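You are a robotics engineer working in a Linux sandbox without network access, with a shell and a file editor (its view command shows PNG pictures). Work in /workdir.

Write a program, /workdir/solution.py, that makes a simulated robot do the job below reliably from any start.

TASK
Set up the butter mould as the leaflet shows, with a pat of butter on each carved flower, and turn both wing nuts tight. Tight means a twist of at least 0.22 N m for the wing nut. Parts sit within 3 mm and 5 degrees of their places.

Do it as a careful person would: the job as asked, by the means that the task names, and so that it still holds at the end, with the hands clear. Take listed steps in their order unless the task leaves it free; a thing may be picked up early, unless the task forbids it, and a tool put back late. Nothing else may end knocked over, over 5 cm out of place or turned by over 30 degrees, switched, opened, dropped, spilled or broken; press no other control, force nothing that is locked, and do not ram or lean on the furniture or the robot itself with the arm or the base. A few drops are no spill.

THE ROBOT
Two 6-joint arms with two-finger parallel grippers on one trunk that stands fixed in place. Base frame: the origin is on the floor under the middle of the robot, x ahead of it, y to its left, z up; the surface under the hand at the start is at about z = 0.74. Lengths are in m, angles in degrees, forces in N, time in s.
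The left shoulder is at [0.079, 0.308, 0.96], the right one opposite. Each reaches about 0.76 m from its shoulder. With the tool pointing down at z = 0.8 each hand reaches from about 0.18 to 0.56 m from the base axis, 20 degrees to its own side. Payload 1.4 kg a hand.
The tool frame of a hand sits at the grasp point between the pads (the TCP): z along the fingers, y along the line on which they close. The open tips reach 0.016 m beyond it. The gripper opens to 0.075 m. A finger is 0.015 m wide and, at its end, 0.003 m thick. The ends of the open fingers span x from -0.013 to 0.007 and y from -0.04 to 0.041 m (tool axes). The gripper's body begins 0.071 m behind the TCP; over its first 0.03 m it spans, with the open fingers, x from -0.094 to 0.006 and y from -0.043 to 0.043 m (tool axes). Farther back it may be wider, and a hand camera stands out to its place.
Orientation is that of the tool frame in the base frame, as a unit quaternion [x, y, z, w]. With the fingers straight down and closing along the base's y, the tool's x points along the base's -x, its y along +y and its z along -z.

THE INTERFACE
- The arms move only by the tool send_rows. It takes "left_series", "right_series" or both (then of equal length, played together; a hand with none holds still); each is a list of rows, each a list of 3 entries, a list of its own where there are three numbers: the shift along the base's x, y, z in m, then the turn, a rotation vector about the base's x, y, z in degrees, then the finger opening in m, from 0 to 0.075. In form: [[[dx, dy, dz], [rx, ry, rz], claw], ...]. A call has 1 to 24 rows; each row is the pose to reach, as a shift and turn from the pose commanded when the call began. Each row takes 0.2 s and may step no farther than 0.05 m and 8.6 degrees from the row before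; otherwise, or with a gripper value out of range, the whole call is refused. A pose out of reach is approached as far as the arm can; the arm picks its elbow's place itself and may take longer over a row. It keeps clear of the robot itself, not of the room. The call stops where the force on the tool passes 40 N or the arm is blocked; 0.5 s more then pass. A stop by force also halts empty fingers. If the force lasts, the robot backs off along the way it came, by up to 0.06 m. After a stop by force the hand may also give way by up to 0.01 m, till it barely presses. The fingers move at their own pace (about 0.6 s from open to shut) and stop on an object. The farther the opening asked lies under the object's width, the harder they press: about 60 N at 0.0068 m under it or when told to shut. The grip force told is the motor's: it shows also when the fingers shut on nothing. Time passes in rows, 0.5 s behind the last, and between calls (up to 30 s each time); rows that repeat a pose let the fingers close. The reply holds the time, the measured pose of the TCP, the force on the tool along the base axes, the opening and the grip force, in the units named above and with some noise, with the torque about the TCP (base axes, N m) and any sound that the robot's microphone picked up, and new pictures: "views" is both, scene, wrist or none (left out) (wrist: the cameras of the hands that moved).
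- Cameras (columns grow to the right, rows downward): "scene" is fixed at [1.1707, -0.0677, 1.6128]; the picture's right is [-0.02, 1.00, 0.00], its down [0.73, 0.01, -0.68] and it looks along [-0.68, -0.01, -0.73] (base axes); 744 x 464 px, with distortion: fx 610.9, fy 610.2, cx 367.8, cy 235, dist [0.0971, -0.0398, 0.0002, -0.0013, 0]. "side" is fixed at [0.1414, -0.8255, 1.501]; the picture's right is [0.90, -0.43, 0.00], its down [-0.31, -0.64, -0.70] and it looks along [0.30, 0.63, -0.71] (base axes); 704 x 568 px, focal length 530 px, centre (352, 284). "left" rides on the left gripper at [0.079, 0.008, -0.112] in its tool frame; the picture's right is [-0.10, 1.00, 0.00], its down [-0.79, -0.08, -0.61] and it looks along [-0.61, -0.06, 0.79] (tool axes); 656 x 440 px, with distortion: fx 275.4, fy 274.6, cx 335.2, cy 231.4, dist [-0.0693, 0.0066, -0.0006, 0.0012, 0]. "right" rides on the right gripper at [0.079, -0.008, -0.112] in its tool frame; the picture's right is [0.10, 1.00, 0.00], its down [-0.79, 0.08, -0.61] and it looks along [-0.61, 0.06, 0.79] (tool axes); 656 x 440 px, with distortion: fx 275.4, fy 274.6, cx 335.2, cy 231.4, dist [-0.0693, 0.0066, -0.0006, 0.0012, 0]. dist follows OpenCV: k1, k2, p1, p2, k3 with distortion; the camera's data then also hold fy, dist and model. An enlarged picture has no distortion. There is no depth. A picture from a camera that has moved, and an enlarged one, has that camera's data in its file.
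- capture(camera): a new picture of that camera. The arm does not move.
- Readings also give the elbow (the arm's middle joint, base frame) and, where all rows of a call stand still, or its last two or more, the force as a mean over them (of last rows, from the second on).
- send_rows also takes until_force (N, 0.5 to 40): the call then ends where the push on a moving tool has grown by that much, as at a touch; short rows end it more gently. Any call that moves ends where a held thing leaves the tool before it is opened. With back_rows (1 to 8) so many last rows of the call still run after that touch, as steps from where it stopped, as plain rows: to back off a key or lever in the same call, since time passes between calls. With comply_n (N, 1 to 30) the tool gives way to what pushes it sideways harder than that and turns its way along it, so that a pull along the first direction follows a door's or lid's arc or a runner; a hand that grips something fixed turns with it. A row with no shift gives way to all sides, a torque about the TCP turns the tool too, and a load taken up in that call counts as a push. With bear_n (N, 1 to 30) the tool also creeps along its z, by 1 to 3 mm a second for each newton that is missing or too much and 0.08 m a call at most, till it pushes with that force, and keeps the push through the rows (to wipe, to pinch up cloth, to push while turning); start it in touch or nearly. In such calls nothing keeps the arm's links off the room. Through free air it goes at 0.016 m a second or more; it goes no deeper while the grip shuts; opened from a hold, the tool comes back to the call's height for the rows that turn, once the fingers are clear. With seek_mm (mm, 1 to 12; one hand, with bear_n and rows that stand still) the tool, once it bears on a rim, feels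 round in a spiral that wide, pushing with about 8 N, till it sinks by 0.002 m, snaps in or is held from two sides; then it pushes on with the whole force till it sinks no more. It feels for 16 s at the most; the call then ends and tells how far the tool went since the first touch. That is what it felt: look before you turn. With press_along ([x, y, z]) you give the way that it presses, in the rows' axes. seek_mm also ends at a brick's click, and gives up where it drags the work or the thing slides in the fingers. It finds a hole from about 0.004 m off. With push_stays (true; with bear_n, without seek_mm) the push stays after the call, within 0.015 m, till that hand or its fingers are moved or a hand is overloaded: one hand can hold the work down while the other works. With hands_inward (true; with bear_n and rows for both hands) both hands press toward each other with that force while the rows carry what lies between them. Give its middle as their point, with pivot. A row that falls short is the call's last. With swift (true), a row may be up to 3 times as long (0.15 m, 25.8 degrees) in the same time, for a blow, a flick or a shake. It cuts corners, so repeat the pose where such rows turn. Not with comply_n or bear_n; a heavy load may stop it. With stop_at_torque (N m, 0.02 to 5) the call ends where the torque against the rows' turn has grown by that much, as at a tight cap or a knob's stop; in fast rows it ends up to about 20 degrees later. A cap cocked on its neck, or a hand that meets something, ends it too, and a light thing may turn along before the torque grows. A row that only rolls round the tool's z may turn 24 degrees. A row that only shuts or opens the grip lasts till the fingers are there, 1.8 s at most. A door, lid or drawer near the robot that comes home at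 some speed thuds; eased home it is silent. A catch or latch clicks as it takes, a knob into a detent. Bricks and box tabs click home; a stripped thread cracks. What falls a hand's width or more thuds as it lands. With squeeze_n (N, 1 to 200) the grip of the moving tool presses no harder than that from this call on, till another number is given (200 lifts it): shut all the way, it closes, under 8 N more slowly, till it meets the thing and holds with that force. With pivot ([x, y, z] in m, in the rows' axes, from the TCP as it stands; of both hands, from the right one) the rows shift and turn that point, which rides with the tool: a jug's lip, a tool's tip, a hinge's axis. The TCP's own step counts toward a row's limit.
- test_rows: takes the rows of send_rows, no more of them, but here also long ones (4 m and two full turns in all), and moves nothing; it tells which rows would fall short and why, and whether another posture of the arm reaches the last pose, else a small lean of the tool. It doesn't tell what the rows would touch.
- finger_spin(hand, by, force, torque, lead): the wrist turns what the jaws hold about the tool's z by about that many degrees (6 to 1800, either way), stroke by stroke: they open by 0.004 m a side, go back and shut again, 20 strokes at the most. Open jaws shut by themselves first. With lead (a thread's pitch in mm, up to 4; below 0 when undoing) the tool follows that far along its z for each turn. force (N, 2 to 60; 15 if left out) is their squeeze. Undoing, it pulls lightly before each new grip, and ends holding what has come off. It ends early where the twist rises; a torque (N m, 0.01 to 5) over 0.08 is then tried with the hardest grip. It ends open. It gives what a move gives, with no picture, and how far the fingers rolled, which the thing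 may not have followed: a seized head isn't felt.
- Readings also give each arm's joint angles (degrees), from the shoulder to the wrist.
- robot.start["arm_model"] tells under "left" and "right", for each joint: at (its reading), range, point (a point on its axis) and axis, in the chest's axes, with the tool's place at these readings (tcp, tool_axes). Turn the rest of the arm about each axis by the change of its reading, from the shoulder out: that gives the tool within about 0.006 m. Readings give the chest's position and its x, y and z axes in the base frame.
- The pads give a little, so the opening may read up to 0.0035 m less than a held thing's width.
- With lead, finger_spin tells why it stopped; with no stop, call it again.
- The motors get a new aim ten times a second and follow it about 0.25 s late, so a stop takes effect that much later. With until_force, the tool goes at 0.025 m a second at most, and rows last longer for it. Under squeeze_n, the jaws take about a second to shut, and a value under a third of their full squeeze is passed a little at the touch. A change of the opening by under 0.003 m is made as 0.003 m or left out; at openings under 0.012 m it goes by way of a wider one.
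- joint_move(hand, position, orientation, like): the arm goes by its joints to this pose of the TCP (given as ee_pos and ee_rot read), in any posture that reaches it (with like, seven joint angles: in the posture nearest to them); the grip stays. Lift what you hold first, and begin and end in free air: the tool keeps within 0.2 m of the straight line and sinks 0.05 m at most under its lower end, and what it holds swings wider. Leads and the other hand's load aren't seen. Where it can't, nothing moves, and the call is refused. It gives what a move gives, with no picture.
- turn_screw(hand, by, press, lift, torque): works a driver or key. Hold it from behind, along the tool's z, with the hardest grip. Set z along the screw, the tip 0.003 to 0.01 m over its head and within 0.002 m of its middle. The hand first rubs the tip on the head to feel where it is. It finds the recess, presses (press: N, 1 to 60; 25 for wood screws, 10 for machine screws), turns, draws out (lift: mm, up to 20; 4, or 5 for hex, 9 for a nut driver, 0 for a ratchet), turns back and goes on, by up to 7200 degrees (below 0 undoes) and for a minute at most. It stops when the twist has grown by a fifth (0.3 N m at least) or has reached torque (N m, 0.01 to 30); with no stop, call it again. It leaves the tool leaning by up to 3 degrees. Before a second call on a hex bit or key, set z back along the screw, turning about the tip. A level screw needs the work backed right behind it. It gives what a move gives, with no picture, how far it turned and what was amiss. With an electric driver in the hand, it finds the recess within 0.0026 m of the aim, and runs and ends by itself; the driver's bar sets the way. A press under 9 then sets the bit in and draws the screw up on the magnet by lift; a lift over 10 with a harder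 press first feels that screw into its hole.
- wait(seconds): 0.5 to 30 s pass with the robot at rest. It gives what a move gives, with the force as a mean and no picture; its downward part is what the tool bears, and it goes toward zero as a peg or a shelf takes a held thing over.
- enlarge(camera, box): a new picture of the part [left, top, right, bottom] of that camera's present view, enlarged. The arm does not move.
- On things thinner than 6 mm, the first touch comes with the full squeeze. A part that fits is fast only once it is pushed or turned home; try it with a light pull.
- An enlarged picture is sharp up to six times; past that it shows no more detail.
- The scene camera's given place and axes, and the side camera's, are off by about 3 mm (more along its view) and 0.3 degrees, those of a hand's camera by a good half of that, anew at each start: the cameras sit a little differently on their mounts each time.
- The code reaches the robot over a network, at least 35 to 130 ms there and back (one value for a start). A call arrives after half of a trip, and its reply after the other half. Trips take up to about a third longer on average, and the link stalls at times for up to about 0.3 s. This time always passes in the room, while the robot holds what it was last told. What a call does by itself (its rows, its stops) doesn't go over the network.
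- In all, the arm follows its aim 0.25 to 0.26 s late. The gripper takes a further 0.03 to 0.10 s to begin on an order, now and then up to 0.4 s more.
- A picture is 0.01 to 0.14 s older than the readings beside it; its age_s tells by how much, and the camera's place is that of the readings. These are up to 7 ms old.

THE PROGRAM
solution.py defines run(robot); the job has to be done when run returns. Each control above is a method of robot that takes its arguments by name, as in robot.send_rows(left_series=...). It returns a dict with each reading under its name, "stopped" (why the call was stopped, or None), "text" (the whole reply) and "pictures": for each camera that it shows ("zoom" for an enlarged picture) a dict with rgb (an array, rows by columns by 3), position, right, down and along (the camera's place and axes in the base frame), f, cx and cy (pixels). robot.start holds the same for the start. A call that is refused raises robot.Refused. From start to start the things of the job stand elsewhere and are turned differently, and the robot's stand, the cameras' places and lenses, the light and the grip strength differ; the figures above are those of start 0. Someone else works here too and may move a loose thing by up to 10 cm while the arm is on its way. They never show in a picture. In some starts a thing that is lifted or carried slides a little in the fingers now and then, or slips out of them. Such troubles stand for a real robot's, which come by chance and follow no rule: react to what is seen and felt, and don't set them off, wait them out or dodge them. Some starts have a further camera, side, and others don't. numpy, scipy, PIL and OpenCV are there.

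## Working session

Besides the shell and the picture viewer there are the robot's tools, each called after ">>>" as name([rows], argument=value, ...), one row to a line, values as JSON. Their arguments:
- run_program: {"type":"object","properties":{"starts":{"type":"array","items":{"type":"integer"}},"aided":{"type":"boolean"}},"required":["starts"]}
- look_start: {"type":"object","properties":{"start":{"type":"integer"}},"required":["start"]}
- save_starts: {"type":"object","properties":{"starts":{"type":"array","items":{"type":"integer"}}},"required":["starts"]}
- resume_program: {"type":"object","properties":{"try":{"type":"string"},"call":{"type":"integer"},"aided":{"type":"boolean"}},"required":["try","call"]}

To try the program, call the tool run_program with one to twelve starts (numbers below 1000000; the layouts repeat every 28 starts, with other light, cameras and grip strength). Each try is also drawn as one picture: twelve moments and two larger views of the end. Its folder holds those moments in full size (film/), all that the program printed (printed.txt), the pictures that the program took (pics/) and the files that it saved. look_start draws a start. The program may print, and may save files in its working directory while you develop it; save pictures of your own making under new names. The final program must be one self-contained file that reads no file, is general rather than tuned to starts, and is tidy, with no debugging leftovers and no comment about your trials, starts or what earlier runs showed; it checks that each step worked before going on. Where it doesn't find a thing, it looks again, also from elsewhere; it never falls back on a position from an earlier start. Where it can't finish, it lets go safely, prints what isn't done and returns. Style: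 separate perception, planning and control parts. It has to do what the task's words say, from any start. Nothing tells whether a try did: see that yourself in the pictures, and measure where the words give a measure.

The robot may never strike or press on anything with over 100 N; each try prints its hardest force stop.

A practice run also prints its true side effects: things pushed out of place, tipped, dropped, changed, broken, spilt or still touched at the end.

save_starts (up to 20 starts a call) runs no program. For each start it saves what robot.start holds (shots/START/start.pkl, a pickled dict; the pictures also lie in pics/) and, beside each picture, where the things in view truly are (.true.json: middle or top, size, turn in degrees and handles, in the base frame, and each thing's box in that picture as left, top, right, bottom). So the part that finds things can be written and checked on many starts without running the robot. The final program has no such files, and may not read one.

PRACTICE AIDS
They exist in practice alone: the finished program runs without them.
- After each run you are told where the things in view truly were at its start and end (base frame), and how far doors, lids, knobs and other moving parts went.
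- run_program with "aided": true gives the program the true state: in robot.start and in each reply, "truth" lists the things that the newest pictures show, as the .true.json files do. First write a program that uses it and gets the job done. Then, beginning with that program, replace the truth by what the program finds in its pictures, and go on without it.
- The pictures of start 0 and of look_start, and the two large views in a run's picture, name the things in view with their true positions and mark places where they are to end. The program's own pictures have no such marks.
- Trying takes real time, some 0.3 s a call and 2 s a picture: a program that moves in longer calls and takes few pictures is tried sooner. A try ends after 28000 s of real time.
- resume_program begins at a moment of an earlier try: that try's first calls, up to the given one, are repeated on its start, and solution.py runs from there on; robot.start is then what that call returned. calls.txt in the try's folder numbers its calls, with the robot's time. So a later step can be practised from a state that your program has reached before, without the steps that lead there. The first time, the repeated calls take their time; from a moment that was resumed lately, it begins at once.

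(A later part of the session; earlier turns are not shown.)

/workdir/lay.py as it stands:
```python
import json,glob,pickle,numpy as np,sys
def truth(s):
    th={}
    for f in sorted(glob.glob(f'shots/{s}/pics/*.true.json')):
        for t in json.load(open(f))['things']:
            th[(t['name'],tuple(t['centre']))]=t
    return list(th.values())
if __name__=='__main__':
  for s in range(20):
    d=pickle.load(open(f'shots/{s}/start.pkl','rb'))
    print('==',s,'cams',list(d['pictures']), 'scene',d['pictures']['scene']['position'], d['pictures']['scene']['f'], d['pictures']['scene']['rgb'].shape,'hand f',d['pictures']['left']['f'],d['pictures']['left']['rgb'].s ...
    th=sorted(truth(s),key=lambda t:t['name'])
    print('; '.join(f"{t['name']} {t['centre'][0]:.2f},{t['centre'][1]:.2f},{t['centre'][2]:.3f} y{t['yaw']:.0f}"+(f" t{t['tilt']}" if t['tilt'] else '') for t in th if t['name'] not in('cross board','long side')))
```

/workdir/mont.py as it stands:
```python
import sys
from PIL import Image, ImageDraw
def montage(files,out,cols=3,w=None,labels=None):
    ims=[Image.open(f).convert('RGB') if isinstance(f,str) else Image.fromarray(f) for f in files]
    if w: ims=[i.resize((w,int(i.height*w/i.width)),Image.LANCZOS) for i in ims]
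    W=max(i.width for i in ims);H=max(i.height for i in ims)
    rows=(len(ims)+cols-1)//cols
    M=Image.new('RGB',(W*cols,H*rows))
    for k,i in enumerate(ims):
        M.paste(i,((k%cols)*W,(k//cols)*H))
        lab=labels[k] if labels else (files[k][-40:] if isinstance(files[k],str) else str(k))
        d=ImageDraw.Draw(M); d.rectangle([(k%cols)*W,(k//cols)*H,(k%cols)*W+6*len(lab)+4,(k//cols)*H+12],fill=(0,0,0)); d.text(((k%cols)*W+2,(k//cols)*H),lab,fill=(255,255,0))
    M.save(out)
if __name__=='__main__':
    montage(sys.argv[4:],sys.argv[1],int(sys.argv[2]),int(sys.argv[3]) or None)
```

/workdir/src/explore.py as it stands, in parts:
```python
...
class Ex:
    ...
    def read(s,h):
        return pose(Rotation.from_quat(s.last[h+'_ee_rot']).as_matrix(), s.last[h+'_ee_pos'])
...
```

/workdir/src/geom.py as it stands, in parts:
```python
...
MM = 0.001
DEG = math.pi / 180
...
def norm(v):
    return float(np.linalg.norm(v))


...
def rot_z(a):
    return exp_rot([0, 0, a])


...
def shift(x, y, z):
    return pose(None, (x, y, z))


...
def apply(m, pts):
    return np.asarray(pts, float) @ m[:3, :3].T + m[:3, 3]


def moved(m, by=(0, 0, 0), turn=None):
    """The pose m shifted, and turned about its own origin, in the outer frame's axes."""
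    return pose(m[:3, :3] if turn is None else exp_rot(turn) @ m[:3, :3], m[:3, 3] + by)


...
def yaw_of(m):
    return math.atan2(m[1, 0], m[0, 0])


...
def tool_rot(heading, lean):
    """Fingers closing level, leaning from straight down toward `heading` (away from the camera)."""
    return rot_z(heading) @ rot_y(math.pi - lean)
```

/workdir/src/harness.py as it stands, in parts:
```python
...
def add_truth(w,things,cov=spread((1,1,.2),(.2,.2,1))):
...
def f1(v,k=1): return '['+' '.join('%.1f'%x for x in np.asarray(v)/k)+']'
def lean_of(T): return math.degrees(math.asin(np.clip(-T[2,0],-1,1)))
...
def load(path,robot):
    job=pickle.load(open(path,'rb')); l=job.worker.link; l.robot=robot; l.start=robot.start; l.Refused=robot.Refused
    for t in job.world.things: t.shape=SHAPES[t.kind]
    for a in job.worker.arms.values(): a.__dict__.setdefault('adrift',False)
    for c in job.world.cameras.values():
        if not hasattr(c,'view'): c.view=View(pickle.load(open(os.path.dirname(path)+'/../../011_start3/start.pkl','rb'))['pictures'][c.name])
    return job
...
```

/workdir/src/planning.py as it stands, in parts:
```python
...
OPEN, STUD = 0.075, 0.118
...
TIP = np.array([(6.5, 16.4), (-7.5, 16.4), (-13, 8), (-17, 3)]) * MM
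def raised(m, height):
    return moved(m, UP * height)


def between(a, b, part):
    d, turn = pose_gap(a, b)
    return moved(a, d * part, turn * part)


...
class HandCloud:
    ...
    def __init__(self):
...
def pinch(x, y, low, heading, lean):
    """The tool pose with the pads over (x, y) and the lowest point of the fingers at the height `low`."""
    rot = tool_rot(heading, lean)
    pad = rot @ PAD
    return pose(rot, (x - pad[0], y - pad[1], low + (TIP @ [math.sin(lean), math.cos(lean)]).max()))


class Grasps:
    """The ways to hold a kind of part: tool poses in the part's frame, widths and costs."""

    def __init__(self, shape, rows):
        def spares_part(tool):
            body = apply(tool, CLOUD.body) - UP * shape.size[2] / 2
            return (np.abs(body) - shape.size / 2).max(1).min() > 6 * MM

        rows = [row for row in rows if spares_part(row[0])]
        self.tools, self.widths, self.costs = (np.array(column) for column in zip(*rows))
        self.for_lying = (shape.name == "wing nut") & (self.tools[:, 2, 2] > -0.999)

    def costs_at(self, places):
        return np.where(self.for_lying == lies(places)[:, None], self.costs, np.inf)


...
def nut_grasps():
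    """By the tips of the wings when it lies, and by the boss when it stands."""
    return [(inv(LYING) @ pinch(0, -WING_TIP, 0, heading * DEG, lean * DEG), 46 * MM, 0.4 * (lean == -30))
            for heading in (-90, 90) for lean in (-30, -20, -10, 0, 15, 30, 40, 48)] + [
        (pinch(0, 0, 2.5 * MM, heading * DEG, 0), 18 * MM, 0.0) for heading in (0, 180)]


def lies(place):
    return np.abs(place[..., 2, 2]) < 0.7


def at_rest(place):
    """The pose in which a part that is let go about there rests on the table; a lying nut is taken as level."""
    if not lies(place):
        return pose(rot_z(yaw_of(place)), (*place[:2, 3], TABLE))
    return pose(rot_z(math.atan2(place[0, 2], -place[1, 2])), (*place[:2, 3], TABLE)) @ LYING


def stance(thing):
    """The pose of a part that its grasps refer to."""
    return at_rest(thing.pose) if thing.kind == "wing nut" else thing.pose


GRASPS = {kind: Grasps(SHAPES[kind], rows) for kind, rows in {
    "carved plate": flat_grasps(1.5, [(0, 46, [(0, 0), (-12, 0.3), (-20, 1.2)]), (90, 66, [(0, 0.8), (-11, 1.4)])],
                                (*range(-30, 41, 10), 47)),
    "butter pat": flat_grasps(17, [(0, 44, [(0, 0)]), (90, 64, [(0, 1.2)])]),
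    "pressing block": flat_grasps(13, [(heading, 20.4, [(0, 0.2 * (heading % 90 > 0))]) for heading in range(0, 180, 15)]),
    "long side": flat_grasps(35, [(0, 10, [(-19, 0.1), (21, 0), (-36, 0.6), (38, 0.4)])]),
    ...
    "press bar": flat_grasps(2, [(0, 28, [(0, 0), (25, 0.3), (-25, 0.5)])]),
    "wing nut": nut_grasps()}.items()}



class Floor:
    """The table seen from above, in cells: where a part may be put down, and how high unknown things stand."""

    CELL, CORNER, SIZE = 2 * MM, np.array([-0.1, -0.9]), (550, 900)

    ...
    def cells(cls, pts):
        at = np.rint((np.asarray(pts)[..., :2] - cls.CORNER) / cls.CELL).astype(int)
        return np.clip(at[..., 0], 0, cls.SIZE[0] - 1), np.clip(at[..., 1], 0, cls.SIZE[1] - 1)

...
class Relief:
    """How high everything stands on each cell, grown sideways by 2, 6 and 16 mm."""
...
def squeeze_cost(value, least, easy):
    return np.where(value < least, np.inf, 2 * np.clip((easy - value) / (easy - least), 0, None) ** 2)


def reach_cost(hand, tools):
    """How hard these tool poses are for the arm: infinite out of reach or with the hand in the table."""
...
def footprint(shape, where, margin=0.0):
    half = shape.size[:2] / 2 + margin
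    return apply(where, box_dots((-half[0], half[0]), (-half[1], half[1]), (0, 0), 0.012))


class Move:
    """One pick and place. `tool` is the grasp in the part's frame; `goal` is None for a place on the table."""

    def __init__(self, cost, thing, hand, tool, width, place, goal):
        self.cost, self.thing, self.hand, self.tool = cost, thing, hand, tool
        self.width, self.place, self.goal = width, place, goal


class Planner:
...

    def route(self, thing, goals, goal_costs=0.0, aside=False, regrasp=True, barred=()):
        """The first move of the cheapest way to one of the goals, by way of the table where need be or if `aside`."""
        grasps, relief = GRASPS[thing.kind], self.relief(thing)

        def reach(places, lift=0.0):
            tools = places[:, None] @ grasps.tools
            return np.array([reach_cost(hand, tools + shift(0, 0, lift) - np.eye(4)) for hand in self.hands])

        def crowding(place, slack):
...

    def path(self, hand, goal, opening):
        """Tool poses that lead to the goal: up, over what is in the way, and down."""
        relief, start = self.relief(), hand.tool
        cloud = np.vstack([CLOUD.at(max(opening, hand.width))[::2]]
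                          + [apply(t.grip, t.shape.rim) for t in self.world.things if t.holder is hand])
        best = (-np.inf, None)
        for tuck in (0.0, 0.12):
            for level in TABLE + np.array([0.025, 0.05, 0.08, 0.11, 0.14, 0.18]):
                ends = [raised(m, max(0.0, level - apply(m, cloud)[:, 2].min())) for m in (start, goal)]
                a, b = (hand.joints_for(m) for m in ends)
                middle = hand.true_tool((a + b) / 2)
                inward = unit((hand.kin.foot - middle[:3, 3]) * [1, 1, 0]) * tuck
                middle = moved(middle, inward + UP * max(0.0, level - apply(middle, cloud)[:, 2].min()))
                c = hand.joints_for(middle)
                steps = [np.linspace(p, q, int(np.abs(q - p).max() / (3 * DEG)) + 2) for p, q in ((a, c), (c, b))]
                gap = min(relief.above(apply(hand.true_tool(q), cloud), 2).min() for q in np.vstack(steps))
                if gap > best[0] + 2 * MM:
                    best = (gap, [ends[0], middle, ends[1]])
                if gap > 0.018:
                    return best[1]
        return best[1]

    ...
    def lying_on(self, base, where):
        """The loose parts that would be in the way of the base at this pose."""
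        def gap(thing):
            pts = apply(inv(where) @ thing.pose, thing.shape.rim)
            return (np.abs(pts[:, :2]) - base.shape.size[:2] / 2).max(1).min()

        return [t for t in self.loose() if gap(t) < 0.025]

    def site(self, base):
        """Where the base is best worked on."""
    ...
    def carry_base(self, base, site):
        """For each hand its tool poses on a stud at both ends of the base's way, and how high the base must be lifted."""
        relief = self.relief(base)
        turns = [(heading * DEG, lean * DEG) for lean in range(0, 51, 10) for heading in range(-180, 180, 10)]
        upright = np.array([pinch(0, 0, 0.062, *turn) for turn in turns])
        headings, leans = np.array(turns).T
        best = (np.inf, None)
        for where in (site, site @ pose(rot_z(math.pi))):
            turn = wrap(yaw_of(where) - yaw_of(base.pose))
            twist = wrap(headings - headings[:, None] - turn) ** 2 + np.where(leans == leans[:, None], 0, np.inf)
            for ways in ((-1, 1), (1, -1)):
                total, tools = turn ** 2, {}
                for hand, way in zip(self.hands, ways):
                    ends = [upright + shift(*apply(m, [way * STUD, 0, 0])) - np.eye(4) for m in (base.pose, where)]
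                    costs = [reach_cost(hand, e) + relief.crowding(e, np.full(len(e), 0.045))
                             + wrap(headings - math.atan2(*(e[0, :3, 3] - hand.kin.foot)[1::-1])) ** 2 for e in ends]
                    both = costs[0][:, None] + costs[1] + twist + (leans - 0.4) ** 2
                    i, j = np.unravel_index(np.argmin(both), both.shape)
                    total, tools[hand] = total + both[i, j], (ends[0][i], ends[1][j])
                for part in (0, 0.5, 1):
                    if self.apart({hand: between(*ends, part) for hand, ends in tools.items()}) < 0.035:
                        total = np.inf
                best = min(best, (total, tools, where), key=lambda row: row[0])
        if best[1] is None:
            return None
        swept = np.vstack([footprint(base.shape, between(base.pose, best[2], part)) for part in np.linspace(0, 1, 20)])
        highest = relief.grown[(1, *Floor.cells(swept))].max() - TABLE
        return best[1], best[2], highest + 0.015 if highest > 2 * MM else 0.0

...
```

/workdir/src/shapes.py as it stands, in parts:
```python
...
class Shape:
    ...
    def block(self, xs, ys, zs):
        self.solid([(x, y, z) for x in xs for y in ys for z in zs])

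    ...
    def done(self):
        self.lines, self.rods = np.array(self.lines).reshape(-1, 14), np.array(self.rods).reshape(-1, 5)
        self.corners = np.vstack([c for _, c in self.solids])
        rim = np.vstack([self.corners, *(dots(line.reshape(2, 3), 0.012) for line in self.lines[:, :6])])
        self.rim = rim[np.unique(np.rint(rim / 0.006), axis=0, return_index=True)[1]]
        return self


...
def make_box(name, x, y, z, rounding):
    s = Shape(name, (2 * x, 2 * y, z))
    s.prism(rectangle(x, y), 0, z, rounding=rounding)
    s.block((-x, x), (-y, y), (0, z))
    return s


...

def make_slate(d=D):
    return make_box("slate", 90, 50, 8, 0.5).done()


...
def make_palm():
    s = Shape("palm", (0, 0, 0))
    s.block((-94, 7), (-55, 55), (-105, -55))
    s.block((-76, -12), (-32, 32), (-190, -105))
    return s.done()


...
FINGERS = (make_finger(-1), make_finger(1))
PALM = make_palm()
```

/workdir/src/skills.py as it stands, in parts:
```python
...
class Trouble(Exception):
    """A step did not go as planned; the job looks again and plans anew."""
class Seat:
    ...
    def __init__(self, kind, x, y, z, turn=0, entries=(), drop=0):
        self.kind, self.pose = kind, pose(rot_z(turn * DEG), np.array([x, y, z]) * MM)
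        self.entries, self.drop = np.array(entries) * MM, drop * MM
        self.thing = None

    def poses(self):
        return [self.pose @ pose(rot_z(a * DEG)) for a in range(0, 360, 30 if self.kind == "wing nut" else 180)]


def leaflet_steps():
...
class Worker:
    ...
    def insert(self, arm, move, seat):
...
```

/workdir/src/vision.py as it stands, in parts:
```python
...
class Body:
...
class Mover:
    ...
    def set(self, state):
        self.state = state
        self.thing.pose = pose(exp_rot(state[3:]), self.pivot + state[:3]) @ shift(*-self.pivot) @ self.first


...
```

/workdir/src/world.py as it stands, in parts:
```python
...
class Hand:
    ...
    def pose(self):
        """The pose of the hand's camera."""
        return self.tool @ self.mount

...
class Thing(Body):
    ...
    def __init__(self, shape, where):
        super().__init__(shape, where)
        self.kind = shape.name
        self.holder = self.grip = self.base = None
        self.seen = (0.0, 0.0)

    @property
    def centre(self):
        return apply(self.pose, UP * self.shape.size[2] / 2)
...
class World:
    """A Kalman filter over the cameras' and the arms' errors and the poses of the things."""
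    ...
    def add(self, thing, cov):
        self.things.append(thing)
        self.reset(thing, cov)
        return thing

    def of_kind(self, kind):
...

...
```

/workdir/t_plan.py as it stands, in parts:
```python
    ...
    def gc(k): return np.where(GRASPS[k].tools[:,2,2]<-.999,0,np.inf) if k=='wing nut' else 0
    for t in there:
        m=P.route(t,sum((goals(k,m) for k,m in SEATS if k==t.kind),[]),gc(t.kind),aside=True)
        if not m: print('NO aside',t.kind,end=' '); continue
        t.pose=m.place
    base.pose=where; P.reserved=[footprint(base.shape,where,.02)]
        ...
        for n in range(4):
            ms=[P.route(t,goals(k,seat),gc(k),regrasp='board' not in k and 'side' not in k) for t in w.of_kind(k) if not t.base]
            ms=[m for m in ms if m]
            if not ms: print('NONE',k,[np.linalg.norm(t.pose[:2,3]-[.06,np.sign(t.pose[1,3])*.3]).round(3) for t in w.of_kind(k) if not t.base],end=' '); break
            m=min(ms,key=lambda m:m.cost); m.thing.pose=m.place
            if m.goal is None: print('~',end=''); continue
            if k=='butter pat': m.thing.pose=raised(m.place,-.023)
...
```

```bash
cd /workdir; python - <<'E'
p='src/planning.py'; s=open(p).read()
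a=s.index('    def route(self'); b=s.index('    def path(self')
new='''    def route(self, thing, goals, aside=False, barred=()):
        """The first move of the cheapest way to one of the goals, by way of the table where need be or if `aside`."""
        grasps, relief = GRASPS[thing.kind], self.relief(thing)
        stopover = self.REGRASP * (3 if thing.kind in ("long side", "cross board", "butter pat") else 1)

        def reach(places, lift):
            tools = places[:, None] @ grasps.tools
            return np.array([np.maximum(reach_cost(hand, tools), reach_cost(hand, tools + shift(0, 0, lift) - np.eye(4)))
                             for hand in self.hands])

        def crowding(place, slack):
            return relief.crowding(place @ grasps.tools, np.minimum(grasps.widths + slack, OPEN))

        start, places, count = stance(thing), np.array(goals), len(goals)
        here = reach(start[None], 0.03) + crowding(start, 16 * MM) + grasps.costs_at(start[None])
        for hand, tool in barred:
            here[self.hands.index(hand), 0, np.abs(grasps.tools - tool).max((1, 2)) < 1e-6] += 4
        putting = reach(places, 0.04) + [crowding(p, 6 * MM) for p in places] + np.where(grasps.for_lying, np.inf, 0)
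        picking, rests = np.full_like(putting, np.inf), places
        if aside or (here + putting).min() > stopover:
            spots, spot_costs = self.spots(thing, relief)
            places, rests = np.vstack([places, spots]), np.array([*places, *map(at_rest, spots)])
            putting = np.hstack([putting, reach(spots, 0.03)])
            picking = np.hstack([picking, reach(rests[count:], 0.03) + grasps.costs_at(rests[count:])
                                 + spot_costs[:, None] + stopover])
        checked, final = set(range(count)), np.arange(len(places)) < count
        while True:
            onward = [np.where(final, 0.0, np.inf)]
            for _ in range(2):
                held = (putting + onward[-1][:, None]).min(1, keepdims=True)
                onward.append(np.where(final, 0.0, (picking + held).min((0, 2))))
            total = here + putting + np.where(final & aside, np.inf, onward[2])[:, None]
            if total.min() == np.inf:
                return None
            h, p, g = np.unravel_index(np.argmin(total), total.shape)
            then = np.argmin((picking[:, p:p + 1] + putting).min((0, 2)) + onward[1])
            if p < count or {p, then} <= checked:
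                return Move(total.min(), here[h, 0, g], thing, self.hands[h], grasps.tools[g], grasps.widths[g], places[p],
                            p if p < count else None)
            for spot in {p, then} - checked:
                putting[:, spot] += crowding(places[spot], 16 * MM)
                picking[:, spot] += crowding(rests[spot], 16 * MM)
                checked.add(spot)

'''
s=s[:a]+new+s[b:]
s=s.replace('''    def __init__(self, cost, thing, hand, tool, width, place, goal):
        self.cost, self.thing, self.hand, self.tool = cost, thing, hand, tool''','''    def __init__(self, cost, pick_cost, thing, hand, tool, width, place, goal):
        self.cost, self.pick_cost, self.thing, self.hand, self.tool = cost, pick_cost, thing, hand, tool''')
open(p,'w').write(s)
p='t_plan.py'; s=open(p).read()
s=s.replace(",gc(t.kind),aside=True",",aside=True").replace(",gc(k),regrasp='board' not in k and 'side' not in k)",")")
s=s.replace("print('~',end=''); continue","m.thing.pose=at_rest(m.place); print('~%s%.1f'%(m.hand.name[0],m.pick_cost),end=''); continue").replace("        t.pose=m.place","        t.pose=at_rest(m.place); print('a%.1f'%m.pick_cost,end=' ')").replace(".round(3) for",".round(3).item() for")
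open(p,'w').write(s)
E
(python t_plan.py 0 1 2 3 4 5 6 7 8 9 > /tmp/a.txt 2>&1 &  python t_plan.py 10 11 12 13 14 15 16 17 18 19 > /tmp/b.txt 2>&1; wait); cat /tmp/a.txt /tmp/b.txt
```

```text
lift 0.07299997 0 site [320. -30.] -90 ['pre', 'pre'] | a0.1 a0.0 caR20:1.0 caL47:5.3 loL9:0.0 loL9:0.0 crL9:0.0 crL9:0.0 crL20:0.1 buR9:0.0 buR9:0.0 prR9:0.0 prL20:0.1 prR9:0.0 ~l0.0wiL0:0.0 ~r0.0~r0.0wiR0:0.0 3s
lift 0.03264387 1 site [380.  90.] -80 ['win', 'win'] | a1.9 a0.0 caR29:1.1 caL47:2.8 loL9:0.0 loL9:0.0 crL9:0.0 crL9:0.0 crL9:0.0 buR29:0.3 buR20:0.1 prL29:0.3 prR20:0.1 prL20:0.1 ~r0.0wiL0:0.4 wiR0:0.5 2s
lift 0.029 2 site [305.  15.] 90 ['pre'] | a0.0 caR9:0.0 ~l1.8caL9:0.0 loL9:0.0 loL9:0.0 crL9:0.0 crL9:0.0 crL9:0.0 buR9:0.0 buR9:0.1 prL9:0.0 prR9:0.0 prR9:0.0 ~l0.0wiR0:0.0 ~l0.0wiL0:0.0 2s
lift 0.03264387 3 site [365. -15.] -80 ['win', 'win'] | a0.6 a0.0 caL9:0.1 caR9:0.0 loL9:0.0 loL9:0.0 crL9:0.0 crL9:0.0 crL20:0.2 buR9:0.0 buR9:0.0 prL9:0.0 prR29:0.3 prR0:0.9 NONE wing nut [0.444, 0.449] wiR0:0.0 2s
lift 0.051000014 4 site [440.  15.] -90 ['pre'] | a0.1 caL9:0.0 caR29:0.9 loL9:0.0 loL20:0.2 crL9:0.0 crL9:0.0 crL20:0.6 buL9:0.0 buR9:0.0 prL9:0.0 prL20:0.1 prR20:0.2 ~l0.0wiL0:0.1 ~l0.0wiR0:0.3 3s
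lift 0.0 5 site [350.  45.] 90 [] | caR9:0.0 caL20:0.1 loL9:0.0 loL9:0.0 crL9:0.0 crL9:0.0 crL9:0.0 buR9:0.0 buR20:0.1 prL9:0.0 prR20:0.1 prL29:0.4 ~r0.0wiR0:0.0 NONE wing nut [0.317] 2s
lift 0.047000006 6 site [350.  75.] -90 ['pre', 'win', 'win'] | a0.0 a0.1 a0.6 caR20:1.0 ~l0.7caR20:0.1 loL9:0.0 loL9:0.0 crL9:0.0 crL9:0.0 crL9:0.0 buR20:0.1 buR9:0.0 prL9:0.0 prR9:0.0 prR20:0.1 NONE wing nut [0.316, 0.272] wiR0:0.0 3s
lift 0.047000006 7 site [350. -60.] -90 ['pre', 'pre', 'win', 'win'] | a0.0 a0.0 a0.0 a0.0 caR20:0.7 ~l0.7caR20:0.1 loL9:0.0 loL20:0.1 crL9:0.0 crL9:0.0 crL29:0.4 buR9:0.0 buR9:0.0 prL9:0.0 prR29:0.6 prR9:0.0 wiL0:0.3 wiR0:0.2 2s
lift 0.047000006 8 site [365.  15.] 90 ['pre', 'win'] | a0.0 a0.6 caR29:0.5 caL-9:1.4 loL9:0.0 loL9:0.0 crL9:0.0 crL9:0.0 crL9:0.0 buR9:0.0 buR9:0.0 prR9:0.0 prR9:0.0 prR9:0.3 wiR0:0.0 ~r0.0~l0.0wiL0:0.0 2s
lift 0.0 9 site [395.   0.] -90 [] | caL9:0.0 caR9:0.0 loL9:0.0 loL20:0.1 crL9:0.0 crL9:0.0 crL20:0.1 buR20:0.1 buR9:0.0 prR20:0.1 prL40:0.7 prR9:0.0 ~l0.0~l0.0wiL0:0.0 ~r0.0wiR0:0.0 3s
lift 0.03264387 10 site [365.  30.] -100 ['win', 'win'] | a0.6 a0.0 caL9:0.0 caR47:3.5 loL9:0.0 loL9:0.0 crL9:0.0 crL9:0.0 crL9:0.0 buR20:0.1 buR9:0.0 prL9:0.0 prR9:0.0 prR9:0.4 wiL0:0.0 wiR0:0.0 2s
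lift 0.03264387 11 site [410.  15.] -80 ['win', 'win'] | a0.2 a0.0 caR20:0.7 NONE carved plate [0.709] loL9:0.0 loL20:0.1 crL9:0.0 crL9:0.0 crL20:0.3 buR20:0.1 buR9:0.0 prL20:0.2 prR40:0.7 prR20:0.1 NONE wing nut [0.349, 0.313] wiR0:0.1 2s
lift 0.0 12 site [425.  15.] 70 [] | caL20:0.7 ~r0.7caR20:0.7 loL20:0.3 loL9:0.0 crL9:0.0 crL20:0.1 crL9:0.0 buR9:0.0 buR20:0.7 prR9:0.0 prL40:0.7 prL40:1.2 ~r0.0wiR0:0.0 ~r0.0~l0.0wiL0:0.5 3s
lift 0.047000006 13 site [440.  15.] -90 ['pre', 'win'] | a0.1 a0.4 caR40:1.5 NONE carved plate [0.616] loL9:0.0 loL20:0.2 crL9:0.0 crL9:0.0 crL29:0.3 buR29:0.3 buR9:0.1 prR29:0.3 prR40:0.8 prR20:0.2 ~l0.0wiL0:0.1 wiR0:0.3 2s
lift 0.03264387 14 site [350. -45.] -90 ['win'] | a0.6 caL20:0.2 caR9:0.0 loL9:0.0 loL20:0.1 crL9:0.0 crL9:0.0 crL29:0.3 buR9:0.0 buR9:0.0 prL9:0.0 prR40:0.9 prR0:0.0 wiR0:1.3 ~r0.2~r0.3wiR0:0.0 2s
lift None 15 site [380.  15.] 100 ['pre', 'win', 'win'] | a0.0 a0.0 a0.1 caR20:0.1 NONE carved plate [0.669] loL9:0.0 loL9:0.0 crL9:0.0 crL20:0.2 crL9:0.0 buR9:0.0 buR9:0.0 prR9:0.0 prL20:0.3 prR9:0.0 wiR0:0.0 NONE wing nut [0.322] 2s
lift 0.03264387 16 site [380. -60.] -90 ['win', 'win'] | a0.0 a0.0 caL9:0.0 caR29:0.3 loL9:0.0 loL20:0.2 crL9:0.1 crL9:0.0 crL29:0.7 buR9:0.0 buR9:0.0 prL29:0.3 NONE pressing block [0.707] prR0:0.2 wiR0:1.9 wiR0:0.2 2s
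lift 0.03264387 17 site [410.  15.] 90 ['win'] | a0.0 caL29:2.3 caR47:5.5 loL20:0.1 loL9:0.0 crL9:0.0 crL20:0.1 crL9:0.0 buR9:0.0 buR20:0.1 prL20:0.1 prR20:0.1 prR20:0.1 ~r0.1wiR0:0.1 ~l0.1~l0.0wiL0:0.0 3s
lift 0.047000006 18 site [425.  45.] -80 ['pre', 'win'] | a0.3 a0.0 caR20:1.0 NONE carved plate [0.71] loL9:0.0 loL9:0.1 crL9:0.0 crL9:0.0 crL20:0.1 buR29:0.4 buR20:0.1 prR29:0.3 prR40:0.9 prR29:0.3 ~r0.1~r0.0wiL0:0.0 NONE wing nut [0.303] 3s
lift 0.0 19 site [380.  30.] 110 [] | caR29:0.7 caL40:2.1 loL9:0.0 loL9:0.0 crL9:0.0 crL20:0.1 crL9:0.0 buR9:0.0 buR9:0.2 prR9:0.0 prL20:0.1 prR20:0.1 ~l0.0~r0.0wiR0:0.2 ~l0.0~l0.0wiL0:0.1 4s
```

```bash
cd /workdir; cat > /tmp/t15.py <<'E'
import sys; sys.path.insert(0,'/workdir/src'); sys.path.insert(0,'/workdir')
from harness import *
from lay import truth
import os; os.chdir('/workdir')
def make(s):
    st=pickle.load(open(f'shots/{s}/start.pkl','rb')); w=World(st); fl=add_truth(w,truth(s)); return w,Planner(w,fl)
w,P=make(15); base=w.of_kind('base')[0]; site=P.site(base); print(base.pose[:3,3]/MM,yaw_of(base.pose)/DEG,site[:3,3]/MM,yaw_of(site)/DEG)
ap=P.apart
def apart(tools):
    r=ap(tools); print('apart %.3f'%r,[(h.name,f1(t[:3,3],MM),round(lean_of(t)),round(math.degrees(math.atan2(-t[0,1],t[1,1])))) for h,t in tools.items()]); return r
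P.apart=apart
P.carry_base(base,site)
for s in (13,):
    w,P=make(s)
    for t in w.things: print(t.kind,f1(t.pose[:3,3],MM),round(yaw_of(t.pose)/DEG))
E
python /tmp/t15.py; python mont.py v/a.png 2 744 shots/15/pics/000_scene.png shots/13/pics/000_scene.png
```

```text
[464. 136. 740.] 177.0 [380.  15. 740.] 100.0
apart 0.028 [('left', '[576.5 129.8 819.5]', 30, 0), ('right', '[345.2 136.9 819.5]', 30, 80)]
apart -0.009 [('left', '[487.1 16.6 819.5]', 30, -30), ('right', '[350.0 132.7 819.5]', 30, 55)]
apart -0.052 [('left', '[397.8 -96.6 819.5]', 30, -60), ('right', '[354.9 128.5 819.5]', 30, 30)]
apart 0.079 [('left', '[342.1 142.2 819.6]', 20, 0), ('right', '[577.0 124.1 817.5]', 50, 50)]
apart 0.029 [('left', '[349.5 138.2 819.6]', 20, -25), ('right', '[485.0 11.4 817.5]', 50, 25)]
apart 0.091 [('left', '[356.9 134.3 819.6]', 20, -50), ('right', '[393.0 -101.2 817.5]', 50, 0)]
apart 0.054 [('left', '[578.4 133.9 819.5]', 30, -50), ('right', '[340.9 141.2 819.5]', 30, 10)]
apart 0.029 [('left', '[466.3 132.1 819.5]', 30, -20), ('right', '[369.8 17.5 819.5]', 30, 40)]
apart 0.113 [('left', '[354.2 130.3 819.5]', 30, 10), ('right', '[398.7 -106.2 819.5]', 30, 70)]
apart 0.051 [('left', '[344.3 147.2 819.5]', 30, -70), ('right', '[575.3 126.1 817.5]', 50, 30)]
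apart -0.033 [('left', '[369.8 23.5 819.5]', 30, -40), ('right', '[467.4 124.9 817.5]', 50, 60)]
apart -0.053 [('left', '[395.2 -100.3 819.5]', 30, -10), ('right', '[359.5 123.7 817.5]', 50, 90)]
base [638.0 1.0 740.0] -86
long side [495.0 411.0 748.0] 2
long side [497.0 361.0 748.0] 2
cross board [498.0 311.0 748.0] 2
cross board [500.0 261.0 748.0] 2
cross board [501.0 211.0 748.0] 2
carved plate [676.0 315.0 740.0] -76
butter pat [525.0 -252.0 748.0] 16
pressing block [493.0 -60.0 740.0] 119
carved plate [647.0 -474.0 740.0] 83
butter pat [548.0 -335.0 748.0] 16
pressing block [666.0 -337.0 740.0] -123
press bar [408.0 -339.0 740.0] -79
wing nut [388.8 268.1 749.0] 141
wing nut [393.6 -20.5 749.0] -177
board stand [498.0 311.0 740.0] -88
slate [536.5 -293.5 740.0] 106
```

View /workdir/v/a.png

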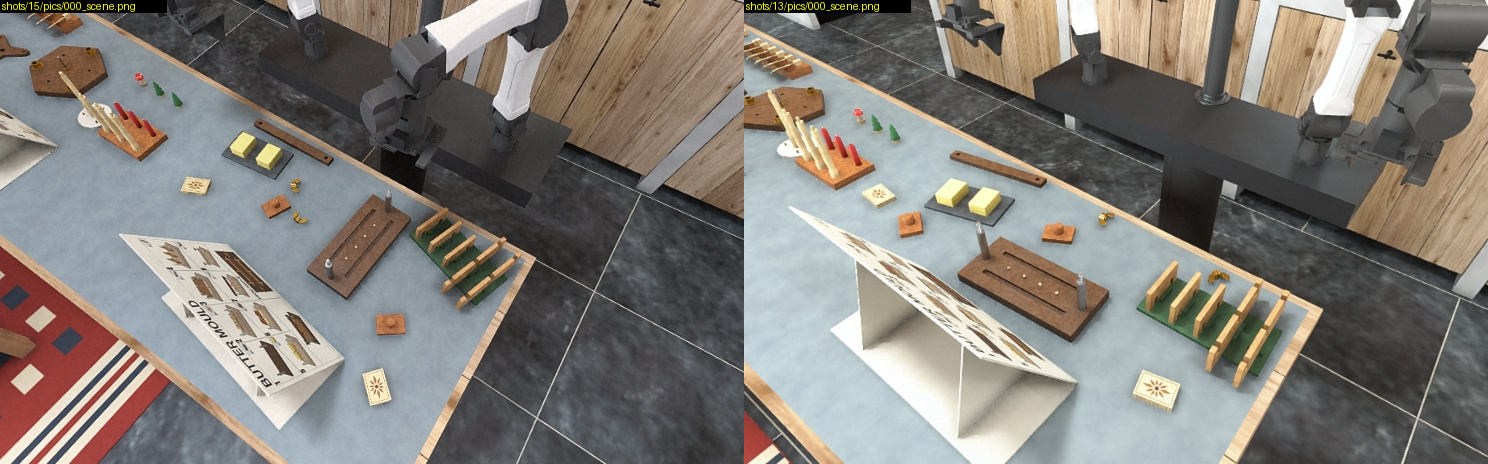

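```bash
cd /workdir; python - <<'E'
p='src/shapes.py'; s=open(p).read()
s=s.replace('''def make_slate(d=D):''','''def make_mould():
    """The room that the finished mould takes up."""
    s = make_box("mould", 140, 65, 24, 0)
    s.block((-100, 100), (-53, 53), (0, 74))
    s.block((-143, 143), (-20, 20), (0, 134))
    return s.done()


def make_slate(d=D):''')
s=s.replace('''PALM = make_palm()''','''PALM, MOULD = make_palm(), make_mould()''')
open(p,'w').write(s)

p='src/planning.py'; s=open(p).read()
s=s.replace('''        (pinch(0, 0, 2.5 * MM, heading * DEG, 0), 18 * MM, 0.0) for heading in (0, 180)]''','''        (pinch(0, 0, 2.5 * MM, heading * DEG, lean * DEG), 18 * MM, abs(lean) / 60)
        for heading in (0, 180) for lean in (-20, 0, 20, 40)]''')
s=s.replace('''        self.for_lying = (shape.name == "wing nut") & (self.tools[:, 2, 2] > -0.999)
''','''        nut = shape.name == "wing nut"
        self.for_lying = nut & (self.widths > 0.03)
        self.seating = np.where(nut & (self.tools[:, 2, 2] > -0.999), np.inf, 0)
''')
a=s.index('    def route(self'); b=s.index('    def path(self')
new='''    def route(self, thing, goals, hands, aside=False, later=None):
        """The first move of the cheapest way to a goal in one of these hands, by way of the table if need be or if
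        `aside`. `later` is the relief from which the part would be fetched if it is not to be built in yet."""
        grasps, relief = GRASPS[thing.kind], self.relief(thing)
        stopover = self.REGRASP * (3 if thing.kind in ("long side", "cross board", "butter pat") else 1)

        def reach(places, lift):
            tools = places[:, None] @ grasps.tools
            return np.array([np.maximum(reach_cost(hand, tools), reach_cost(hand, tools + shift(0, 0, lift) - np.eye(4)))
                             for hand in self.hands])

        def crowding(among, place, slack):
            return among.crowding(place @ grasps.tools, np.minimum(grasps.widths + slack, OPEN))

        start, places, count = stance(thing), np.array(goals), len(goals)
        here = reach(start[None], 0.03) + grasps.costs_at(start[None])
        for hand, tool in thing.failed_grasps:
            here[self.hands.index(hand), 0, np.abs(grasps.tools - tool).max((1, 2)) < 1e-6] += 1.5
        now, then = (here + crowding(among, start, 16 * MM) for among in (relief, later or relief))
        putting = reach(places, 0.04) + grasps.seating + (0 if later else [crowding(relief, p, 6 * MM) for p in places])
        putting[[hand not in hands for hand in self.hands]] = np.inf
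        picking, rests = np.full_like(putting, np.inf), places
        if aside or (then + putting).min() > stopover:
            spots, spot_costs = self.spots(thing, relief)
            places, rests = np.vstack([places, spots]), np.array([*places, *map(at_rest, spots)])
            putting = np.hstack([putting, reach(spots, 0.03)])
            picking = np.hstack([picking, reach(rests[count:], 0.03) + grasps.costs_at(rests[count:])
                                 + spot_costs[:, None] + stopover])
        checked, final = set(range(count)), np.arange(len(places)) < count
        here = np.where(final[:, None], np.inf if aside else then, now)
        while True:
            onward = [np.where(final, 0.0, np.inf)]
            for _ in range(2):
                held = (putting + onward[-1][:, None]).min(1, keepdims=True)
                onward.append(np.where(final, 0.0, (picking + held).min((0, 2))))
            total = here + putting + onward[2][:, None]
            if total.min() == np.inf:
                return None
            h, p, g = np.unravel_index(np.argmin(total), total.shape)
            second = np.argmin((picking[:, p:p + 1] + putting).min((0, 2)) + onward[1])
            if p < count or {p, second} <= checked:
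                return Move(total.min(), here[h, p, g], thing, self.hands[h], grasps.tools[g], grasps.widths[g], places[p],
                            p if p < count else None)
            for spot in {p, second} - checked:
                putting[:, spot] += crowding(relief, places[spot], 16 * MM)
                picking[:, spot] += crowding(later or relief, rests[spot], 16 * MM)
                checked.add(spot)

    def drag(self, thing):
        """A way to draw a far part nearer with the fingertips on its top, or None."""
        relief, start = self.relief(thing), stance(thing)
        room, outline = relief.room(self.reserved), apply(start, thing.shape.rim)
        touches = apply(start, DRAG_POINTS[thing.kind])
        lengths, best = np.arange(0, 0.2, 0.01), (np.inf, None)
        for hand in self.hands:
            radial = math.atan2(*(thing.centre - hand.kin.foot)[1::-1])
            tools = np.array([tip_on(touch, radial + a * DEG, lean * DEG)
                              for touch in touches for a in range(-30, 31, 15) for lean in (20, 30, 40, 45, 50, 54)])
            openings = np.full(len(tools), DRAG_OPENING)
            first = reach_cost(hand, tools) + self.relief().crowding(tools + shift(0, 0, 3 * MM) - np.eye(4), openings)
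            first += np.linalg.norm(apply(tools[0], [0, 0, 0]) * 0 + tools[:, :2, 3] - thing.centre[:2], axis=1) * 10
            for swerve in np.arange(-75, 76, 15) * DEG:
                ways = -np.outer(lengths, rot_z(radial + swerve)[:, 0])
                clear = room[Floor.cells(outline + ways[:, None])].min(1)
                left = np.linalg.norm((thing.centre + ways - hand.kin.foot)[:, :2], axis=1)
                cost = np.clip(left - 0.45, 0, None) * 20 + squeeze_cost(clear, 0.01, 0.06) + lengths * 2
                cost[(np.minimum.accumulate(clear) < min(clear[0], 0.008)) | (left > left[0] - 0.025)] = np.inf
                way = ways[np.argmin(cost)]
                if cost.min() + first.min() < best[0]:
                    total = first + cost.min() + sum(relief.crowding(tools + shift(*way * part) - np.eye(4), openings)
                                                     for part in (0.5, 1))
                    best = min(best, (total.min(), (hand, tools[np.argmin(total)], way)), key=lambda row: row[0])
        return best[1]

'''.replace("apply(tools[0], [0, 0, 0]) * 0 + ","")
s=s[:a]+new+s[b:]
s=s.replace('''class Grasps:''','''def tip_on(point, heading, lean):
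    """The tool pose with the lowest corner of the fingers on this point."""
    x, z = TIP[np.argmax(TIP @ [math.sin(lean), math.cos(lean)])]
    return pose(tool_rot(heading, lean), point) @ shift(-x, 0, -z)


class Grasps:''')
s=s.replace('''    "wing nut": nut_grasps()}.items()}

''','''    "wing nut": nut_grasps()}.items()}
DRAG_OPENING = 6 * MM
DRAG_POINTS = {kind: np.array(points) * MM for kind, points in {
    "carved plate": [(x, y, 12) for x in (-20, 0, 20) for y in (-11, 0, 11)],
    "pressing block": [(0, 0, 32)] + [(x, y, 10.5) for x in (-22, 22) for y in (-12, 0, 12)],
    "press bar": [(x, 0, 14) for x in range(-90, 91, 30)],
    "wing nut": [(0, 9, 6)]}.items()}
''')
s=s.replace('''                for part in (0, 0.5, 1):
                    if self.apart({hand: between(*ends, part) for hand, ends in tools.items()}) < 0.035:
                        total = np.inf
''','''                total += squeeze_cost(min(self.apart({hand: between(*ends, part) for hand, ends in tools.items()})
                                          for part in (0, 0.25, 0.5, 0.75, 1)), 0.02, 0.06)
''')
open(p,'w').write(s)
p='src/world.py'; s=open(p).read()
s=s.replace('''        self.seen = (0.0, 0.0)

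    @property
    def centre''','''        self.seen, self.failed_grasps = (0.0, 0.0), []

    @property
    def centre''')
open(p,'w').write(s)
E
cat > src/job.py <<'E'
from skills import *


class Job:
    def __init__(self, worker):
        self.worker, self.world, self.planner = worker, worker.world, worker.planner
        self.base, self.steps = worker.base, leaflet_steps()
        self.site, self.sited, self.prepared = None, False, set()

    def seats_for(self, kind):
        return [seat for step in self.steps for seat in step if seat.kind == kind and not seat.thing]

    def route(self, thing, seats, where, **options):
        """The way of a part to one of these seats, with the base at `where`. A nut goes to the stud on its own side."""
        hands = list(self.world.hands.values())
        if thing.kind == "wing nut":
            seats = sorted(seats, key=lambda seat: (where @ seat.pose)[1, 3])
            nuts = sorted((t for t in self.world.of_kind("wing nut") if not t.base), key=lambda t: t.pose[1, 3])
            seats = [seats[min(nuts.index(thing), len(seats) - 1)]]
            hands = [self.world.hands["left" if (where @ seats[0].pose)[1, 3] > where[1, 3] else "right"]]
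        goals = [(seat, local) for seat in seats for local in seat.poses()]
        move = self.planner.route(thing, [where @ raised(local, seat.drop) for seat, local in goals], hands, **options)
        if move and move.goal is not None:
            move.goal = goals[move.goal]
        return move

    def fetch(self, thing, move):
        """Carries out the move, or draws the part nearer if it is hard to reach. Returns whether it could do either."""
        far = min(norm((thing.centre - hand.kin.foot)[:2]) for hand in self.world.hands.values()) > 0.52
        if far and thing.kind in DRAG_POINTS and (not move or move.pick_cost > 1.6):
            way = self.planner.drag(thing)
            if way:
                self.worker.drag(thing, *way)
                return True
        if move:
            self.worker.carry(move)
        return bool(move)

    def prepare(self):
        """Clears the site, brings the base there, and moves the parts that could not be fetched once the mould stands."""
        if self.site is None:
            self.site = self.planner.site(self.base)
        self.planner.reserved = [footprint(self.base.shape, self.site, 0.03)]
        order = [step[0].kind for step in self.steps]
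        in_way = [] if self.sited else self.planner.lying_on(self.base, self.site)
        for thing in in_way + [t for t in self.planner.loose() if t not in self.prepared and t.kind != "carved plate"]:
            left = [t for t in self.world.things if t is not thing and t is not self.base
                    and (t.kind not in order or order.index(t.kind) >= order.index(thing.kind))]
            later = Relief(self.planner.floor, left + [Body(MOULD, self.site)])
            move = self.route(thing, self.seats_for(thing.kind), self.site, aside=thing in in_way, later=later)
            if move and move.goal:
                self.prepared.add(thing)
            elif self.fetch(thing, move):
                return True
        if self.sited:
            return False
        self.worker.move_base(self.site)
        self.site, self.sited, self.prepared = self.base.pose, True, set()
        return True

    def advance(self):
        """Does the next piece of work. Returns False when there is none left."""
        step = next((step for step in self.steps if not all(seat.done for seat in step)), None)
        if step is None:
            return False
        if step is self.steps[0] and not any(seat.thing for seat in step) and self.prepare():
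            return True
        seat = next(seat for seat in step if not seat.done)
        seats = self.seats_for(seat.kind) if seat.kind == "wing nut" else [seat]
        loose = [s for s in step if s.thing and not s.done]
        if loose:
            self.worker.screw_down(loose[0])
            return True
        self.planner.reserved = [footprint(self.base.shape, self.base.pose, 0.03)]
        moves = [(t, self.route(t, seats, self.base.pose)) for t in self.world.of_kind(seat.kind) if not t.base]
        for thing, move in sorted(moves, key=lambda row: row[1].cost if row[1] else np.inf):
            if self.fetch(thing, move):
                return True
        raise Trouble("no way to fetch a %s" % seat.kind)
E
cat > t_plan.py <<'E'
import sys; sys.path.insert(0,'src')
from harness import *
from lay import truth
class Fake:
    def __init__(s,w,P): s.world,s.planner,s.base=w,P,w.of_kind('base')[0]
    def drag(s,t,hand,tool,way): print('D%s%s%d:%.0f(%.1f)'%(t.kind[:2],hand.name[0].upper(),lean_of(tool),norm(way)/MM,reach_cost(hand,tool)),end=' '); t.pose=moved(t.pose,way)
    def carry(s,m):
        t=m.thing
        if not m.goal: print('~%s%s%s%.1f'%(t.kind[:2],m.hand.name[0],'_' if lies(m.place) else '',m.pick_cost),end=' '); t.pose=at_rest(m.place); return
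        seat,local=m.goal; t.pose=s.base.pose@local; t.base=s.base; seat.thing=t; seat.done=True
        print('%s%s%d:%.1f'%(t.kind[:2],m.hand.name[0].upper(),lean_of(m.place@m.tool),m.cost),end=' ') if m.cost>.6 else print('.',end='')
    def move_base(s,site):
        cb=s.planner.carry_base(s.base,site); print('BASE',f1(site[:2,3],MM),round(yaw_of(site)/DEG),cb and round(float(cb[2]),3),end=' '); s.base.pose=cb[1] if cb else site
for s in map(int,sys.argv[1:]):
    st=pickle.load(open(f'shots/{s}/start.pkl','rb')); w=World(st); fl=add_truth(w,truth(s)); t0=time.time()
    job=Job(Fake(w,Planner(w,fl))); print(s,end=' ')
    try:
        for k in range(40):
            if not job.advance(): break
        else: print('LOOP',end=' ')
    except Trouble as e: print('FAIL',e,end=' ')
    print('%.0fs'%(time.time()-t0))
E
sed -i 's/^        self.thing = None$/        self.thing, self.done = None, False/' src/skills.py
(python t_plan.py 0 1 2 3 4 5 6 7 8 9 > /tmp/a.txt 2>&1 &  python t_plan.py 10 11 12 13 14 15 16 17 18 19 > /tmp/b.txt 2>&1; wait); cat /tmp/a.txt /tmp/b.txt
```

```text
0 ~prl0.1 ~prr0.0 DwiL29:130(1.0) ~wil_1.1 ~wil_0.4 ~wil_0.4 ~wil_0.4 ~wil_0.4 ~wil_0.4 ~wil_0.4 ~wil_0.4 ~wil_0.4 ~wil_0.4 ~wil_0.4 ~wil_0.4 ~wil_0.4 ~wil_0.4 ~wil_0.4 ~wil_0.4 ~wil_0.4 ~wil_0.4 ~wil_0.4 ~wil_0.4 ~wil_0.4 ~wil_0.4 ~wil_0.4 ~wil_0.4 ~wil_0.4 ~wil_0.4 ~wil_0.4 ~wil_0.4 ~wil_0.4 ~wil_0.4 ~wil_0.4 ~wil_0.4 ~wil_0.4 ~wil_0.4 ~wil_0.4 ~wil_0.4 ~wil_0.4 LOOP 14s
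1 ~wil_0.0 ~wir0.0 ~wil_0.0 ~wil_0.0 ~wil_0.0 ~wil_0.0 ~wil_0.0 ~wil_0.0 ~wil_0.0 ~wil_0.0 ~wil_0.0 ~wil_0.0 ~wil_0.0 ~wil_0.0 ~wil_0.0 ~wil_0.0 ~wil_0.0 ~wil_0.0 ~wil_0.0 ~wil_0.0 ~wil_0.0 ~wil_0.0 ~wil_0.0 ~wil_0.0 ~wil_0.0 ~wil_0.0 ~wil_0.0 ~wil_0.0 ~wil_0.0 ~wil_0.0 ~wil_0.0 ~wil_0.0 ~wil_0.0 ~wil_0.0 ~wil_0.0 ~wil_0.0 ~wil_0.0 ~wil_0.0 ~wil_0.0 ~wil_0.0 LOOP 16s
2 ~prr0.0 ~wil0.6 ~wil0.0 BASE [305.0 15.0] 90 0.0 .DcaL40:90(0.1) .............3s
3 ~wir0.6 ~wir0.0 BASE [365.0 -15.0] -80 0.0 ...........prL40:0.9 ..2s
4 ~prl0.1 ~wir_2.4 ~wir0.0 ~wil_0.7 ~wil0.1 BASE [440.0 15.0] -90 0.051 .caR29:0.9 ....crL20:0.7 .......4s
5 ~wir0.0 ~wir_0.0 ~wir_0.1 ~wir_0.1 ~wir_0.1 ~wir_0.1 ~wir_0.1 ~wir_0.1 ~wir_0.1 ~wir_0.1 ~wir_0.1 ~wir_0.1 ~wir_0.1 ~wir_0.1 ~wir_0.1 ~wir_0.1 ~wir_0.1 ~wir_0.1 ~wir_0.1 ~wir_0.1 ~wir_0.1 ~wir_0.1 ~wir_0.1 ~wir_0.1 ~wir_0.1 ~wir_0.1 ~wir_0.1 ~wir_0.1 ~wir_0.1 ~wir_0.1 ~wir_0.1 ~wir_0.1 ~wir_0.1 ~wir_0.1 ~wir_0.1 ~wir_0.1 ~wir_0.1 ~wir_0.1 ~wir_0.1 ~wir_0.1 LOOP 15s
6 ~prr0.0 ~wir0.1 ~wil_0.0 ~wil0.0 BASE [350.0 75.0] -90 0.0 caR20:1.0 ~cal0.7 .............3s
7 ~prl0.0 ~prr0.0 ~wil0.0 ~wir0.0 BASE [350.0 -60.0] -90 0.0 caR20:0.7 ~cal0.7 .............2s
8 ~prr0.0 ~wil_0.0 ~wil0.9 ~wir_0.0 ~wir0.0 BASE [365.0 15.0] 90 0.047 .caL-9:1.4 ............3s
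9 DwiR40:120(0.0) ~wir0.0 ~wil0.0 BASE [395.0 0.0] -90 0.0 ..........prL40:0.7 ..wiL0:0.8 2s
10 ~wil0.0 ~wir0.0 BASE [365.0 30.0] -100 0.0 .DcaR45:170(0.2) .............3s
11 ~wil0.2 ~wir0.0 BASE [410.0 15.0] -80 0.0 caR20:0.7 DcaL49:190(1.8) ~cal1.4 caL20:1.4 ........prR40:0.7 ...3s
12 ~wir0.0 ~wir0.7 BASE [425.0 15.0] 70 0.0 caL20:0.7 ~car0.7 caR20:0.7 ......buR20:0.7 .prL40:0.7 prL40:1.2 ..2s
13 ~prr0.1 ~wir0.4 ~wil_0.6 ~wil_0.0 ~wil_0.0 ~wil_0.0 ~wil_0.0 ~wil_0.0 ~wil_0.0 ~wil_0.0 ~wil_0.0 ~wil_0.0 ~wil_0.0 ~wil_0.0 ~wil_0.0 ~wil_0.0 ~wil_0.0 ~wil_0.0 ~wil_0.0 ~wil_0.0 ~wil_0.0 ~wil_0.0 ~wil_0.0 ~wil_0.0 ~wil_0.0 ~wil_0.0 ~wil_0.0 ~wil_0.0 ~wil_0.0 ~wil_0.0 ~wil_0.0 ~wil_0.0 ~wil_0.0 ~wil_0.0 ~wil_0.0 ~wil_0.0 ~wil_0.0 ~wil_0.0 ~wil_0.0 ~wil_0.0 LOOP 6s
14 ~wil0.1 ~wir_0.2 ~wir0.0 BASE [350.0 -45.0] -90 0.0 ..........prR40:0.9 ...2s
15 ~prr0.0 ~wil0.0 ~wir0.1 BASE [380.0 15.0] 100 0.0 .DcaL49:190(0.0) caL29:0.8 ............3s
16 ~wir0.0 ~wir0.0 DprR54:190(1.5) BASE [380.0 -60.0] -90 0.0 ......crL29:0.7 .......2s
17 ~wir_0.0 ~wil0.0 ~wir0.1 BASE [410.0 15.0] 90 0.023 DcaL29:60(0.0) caL20:2.8 DcaR49:190(0.7) caR29:1.8 ...........wiL0:2.9 5s
18 ~prr0.3 ~wil0.0 DwiR40:130(0.1) ~wir_0.0 ~wir0.0 BASE [425.0 45.0] -80 0.0 caR20:1.0 FAIL no way to fetch a carved plate 3s
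19 ~wil_0.0 ~wil0.2 ~wil_0.0 ~wir0.0 BASE [380.0 30.0] 110 0.0 caR29:0.7 caL40:2.1 ............3s
```

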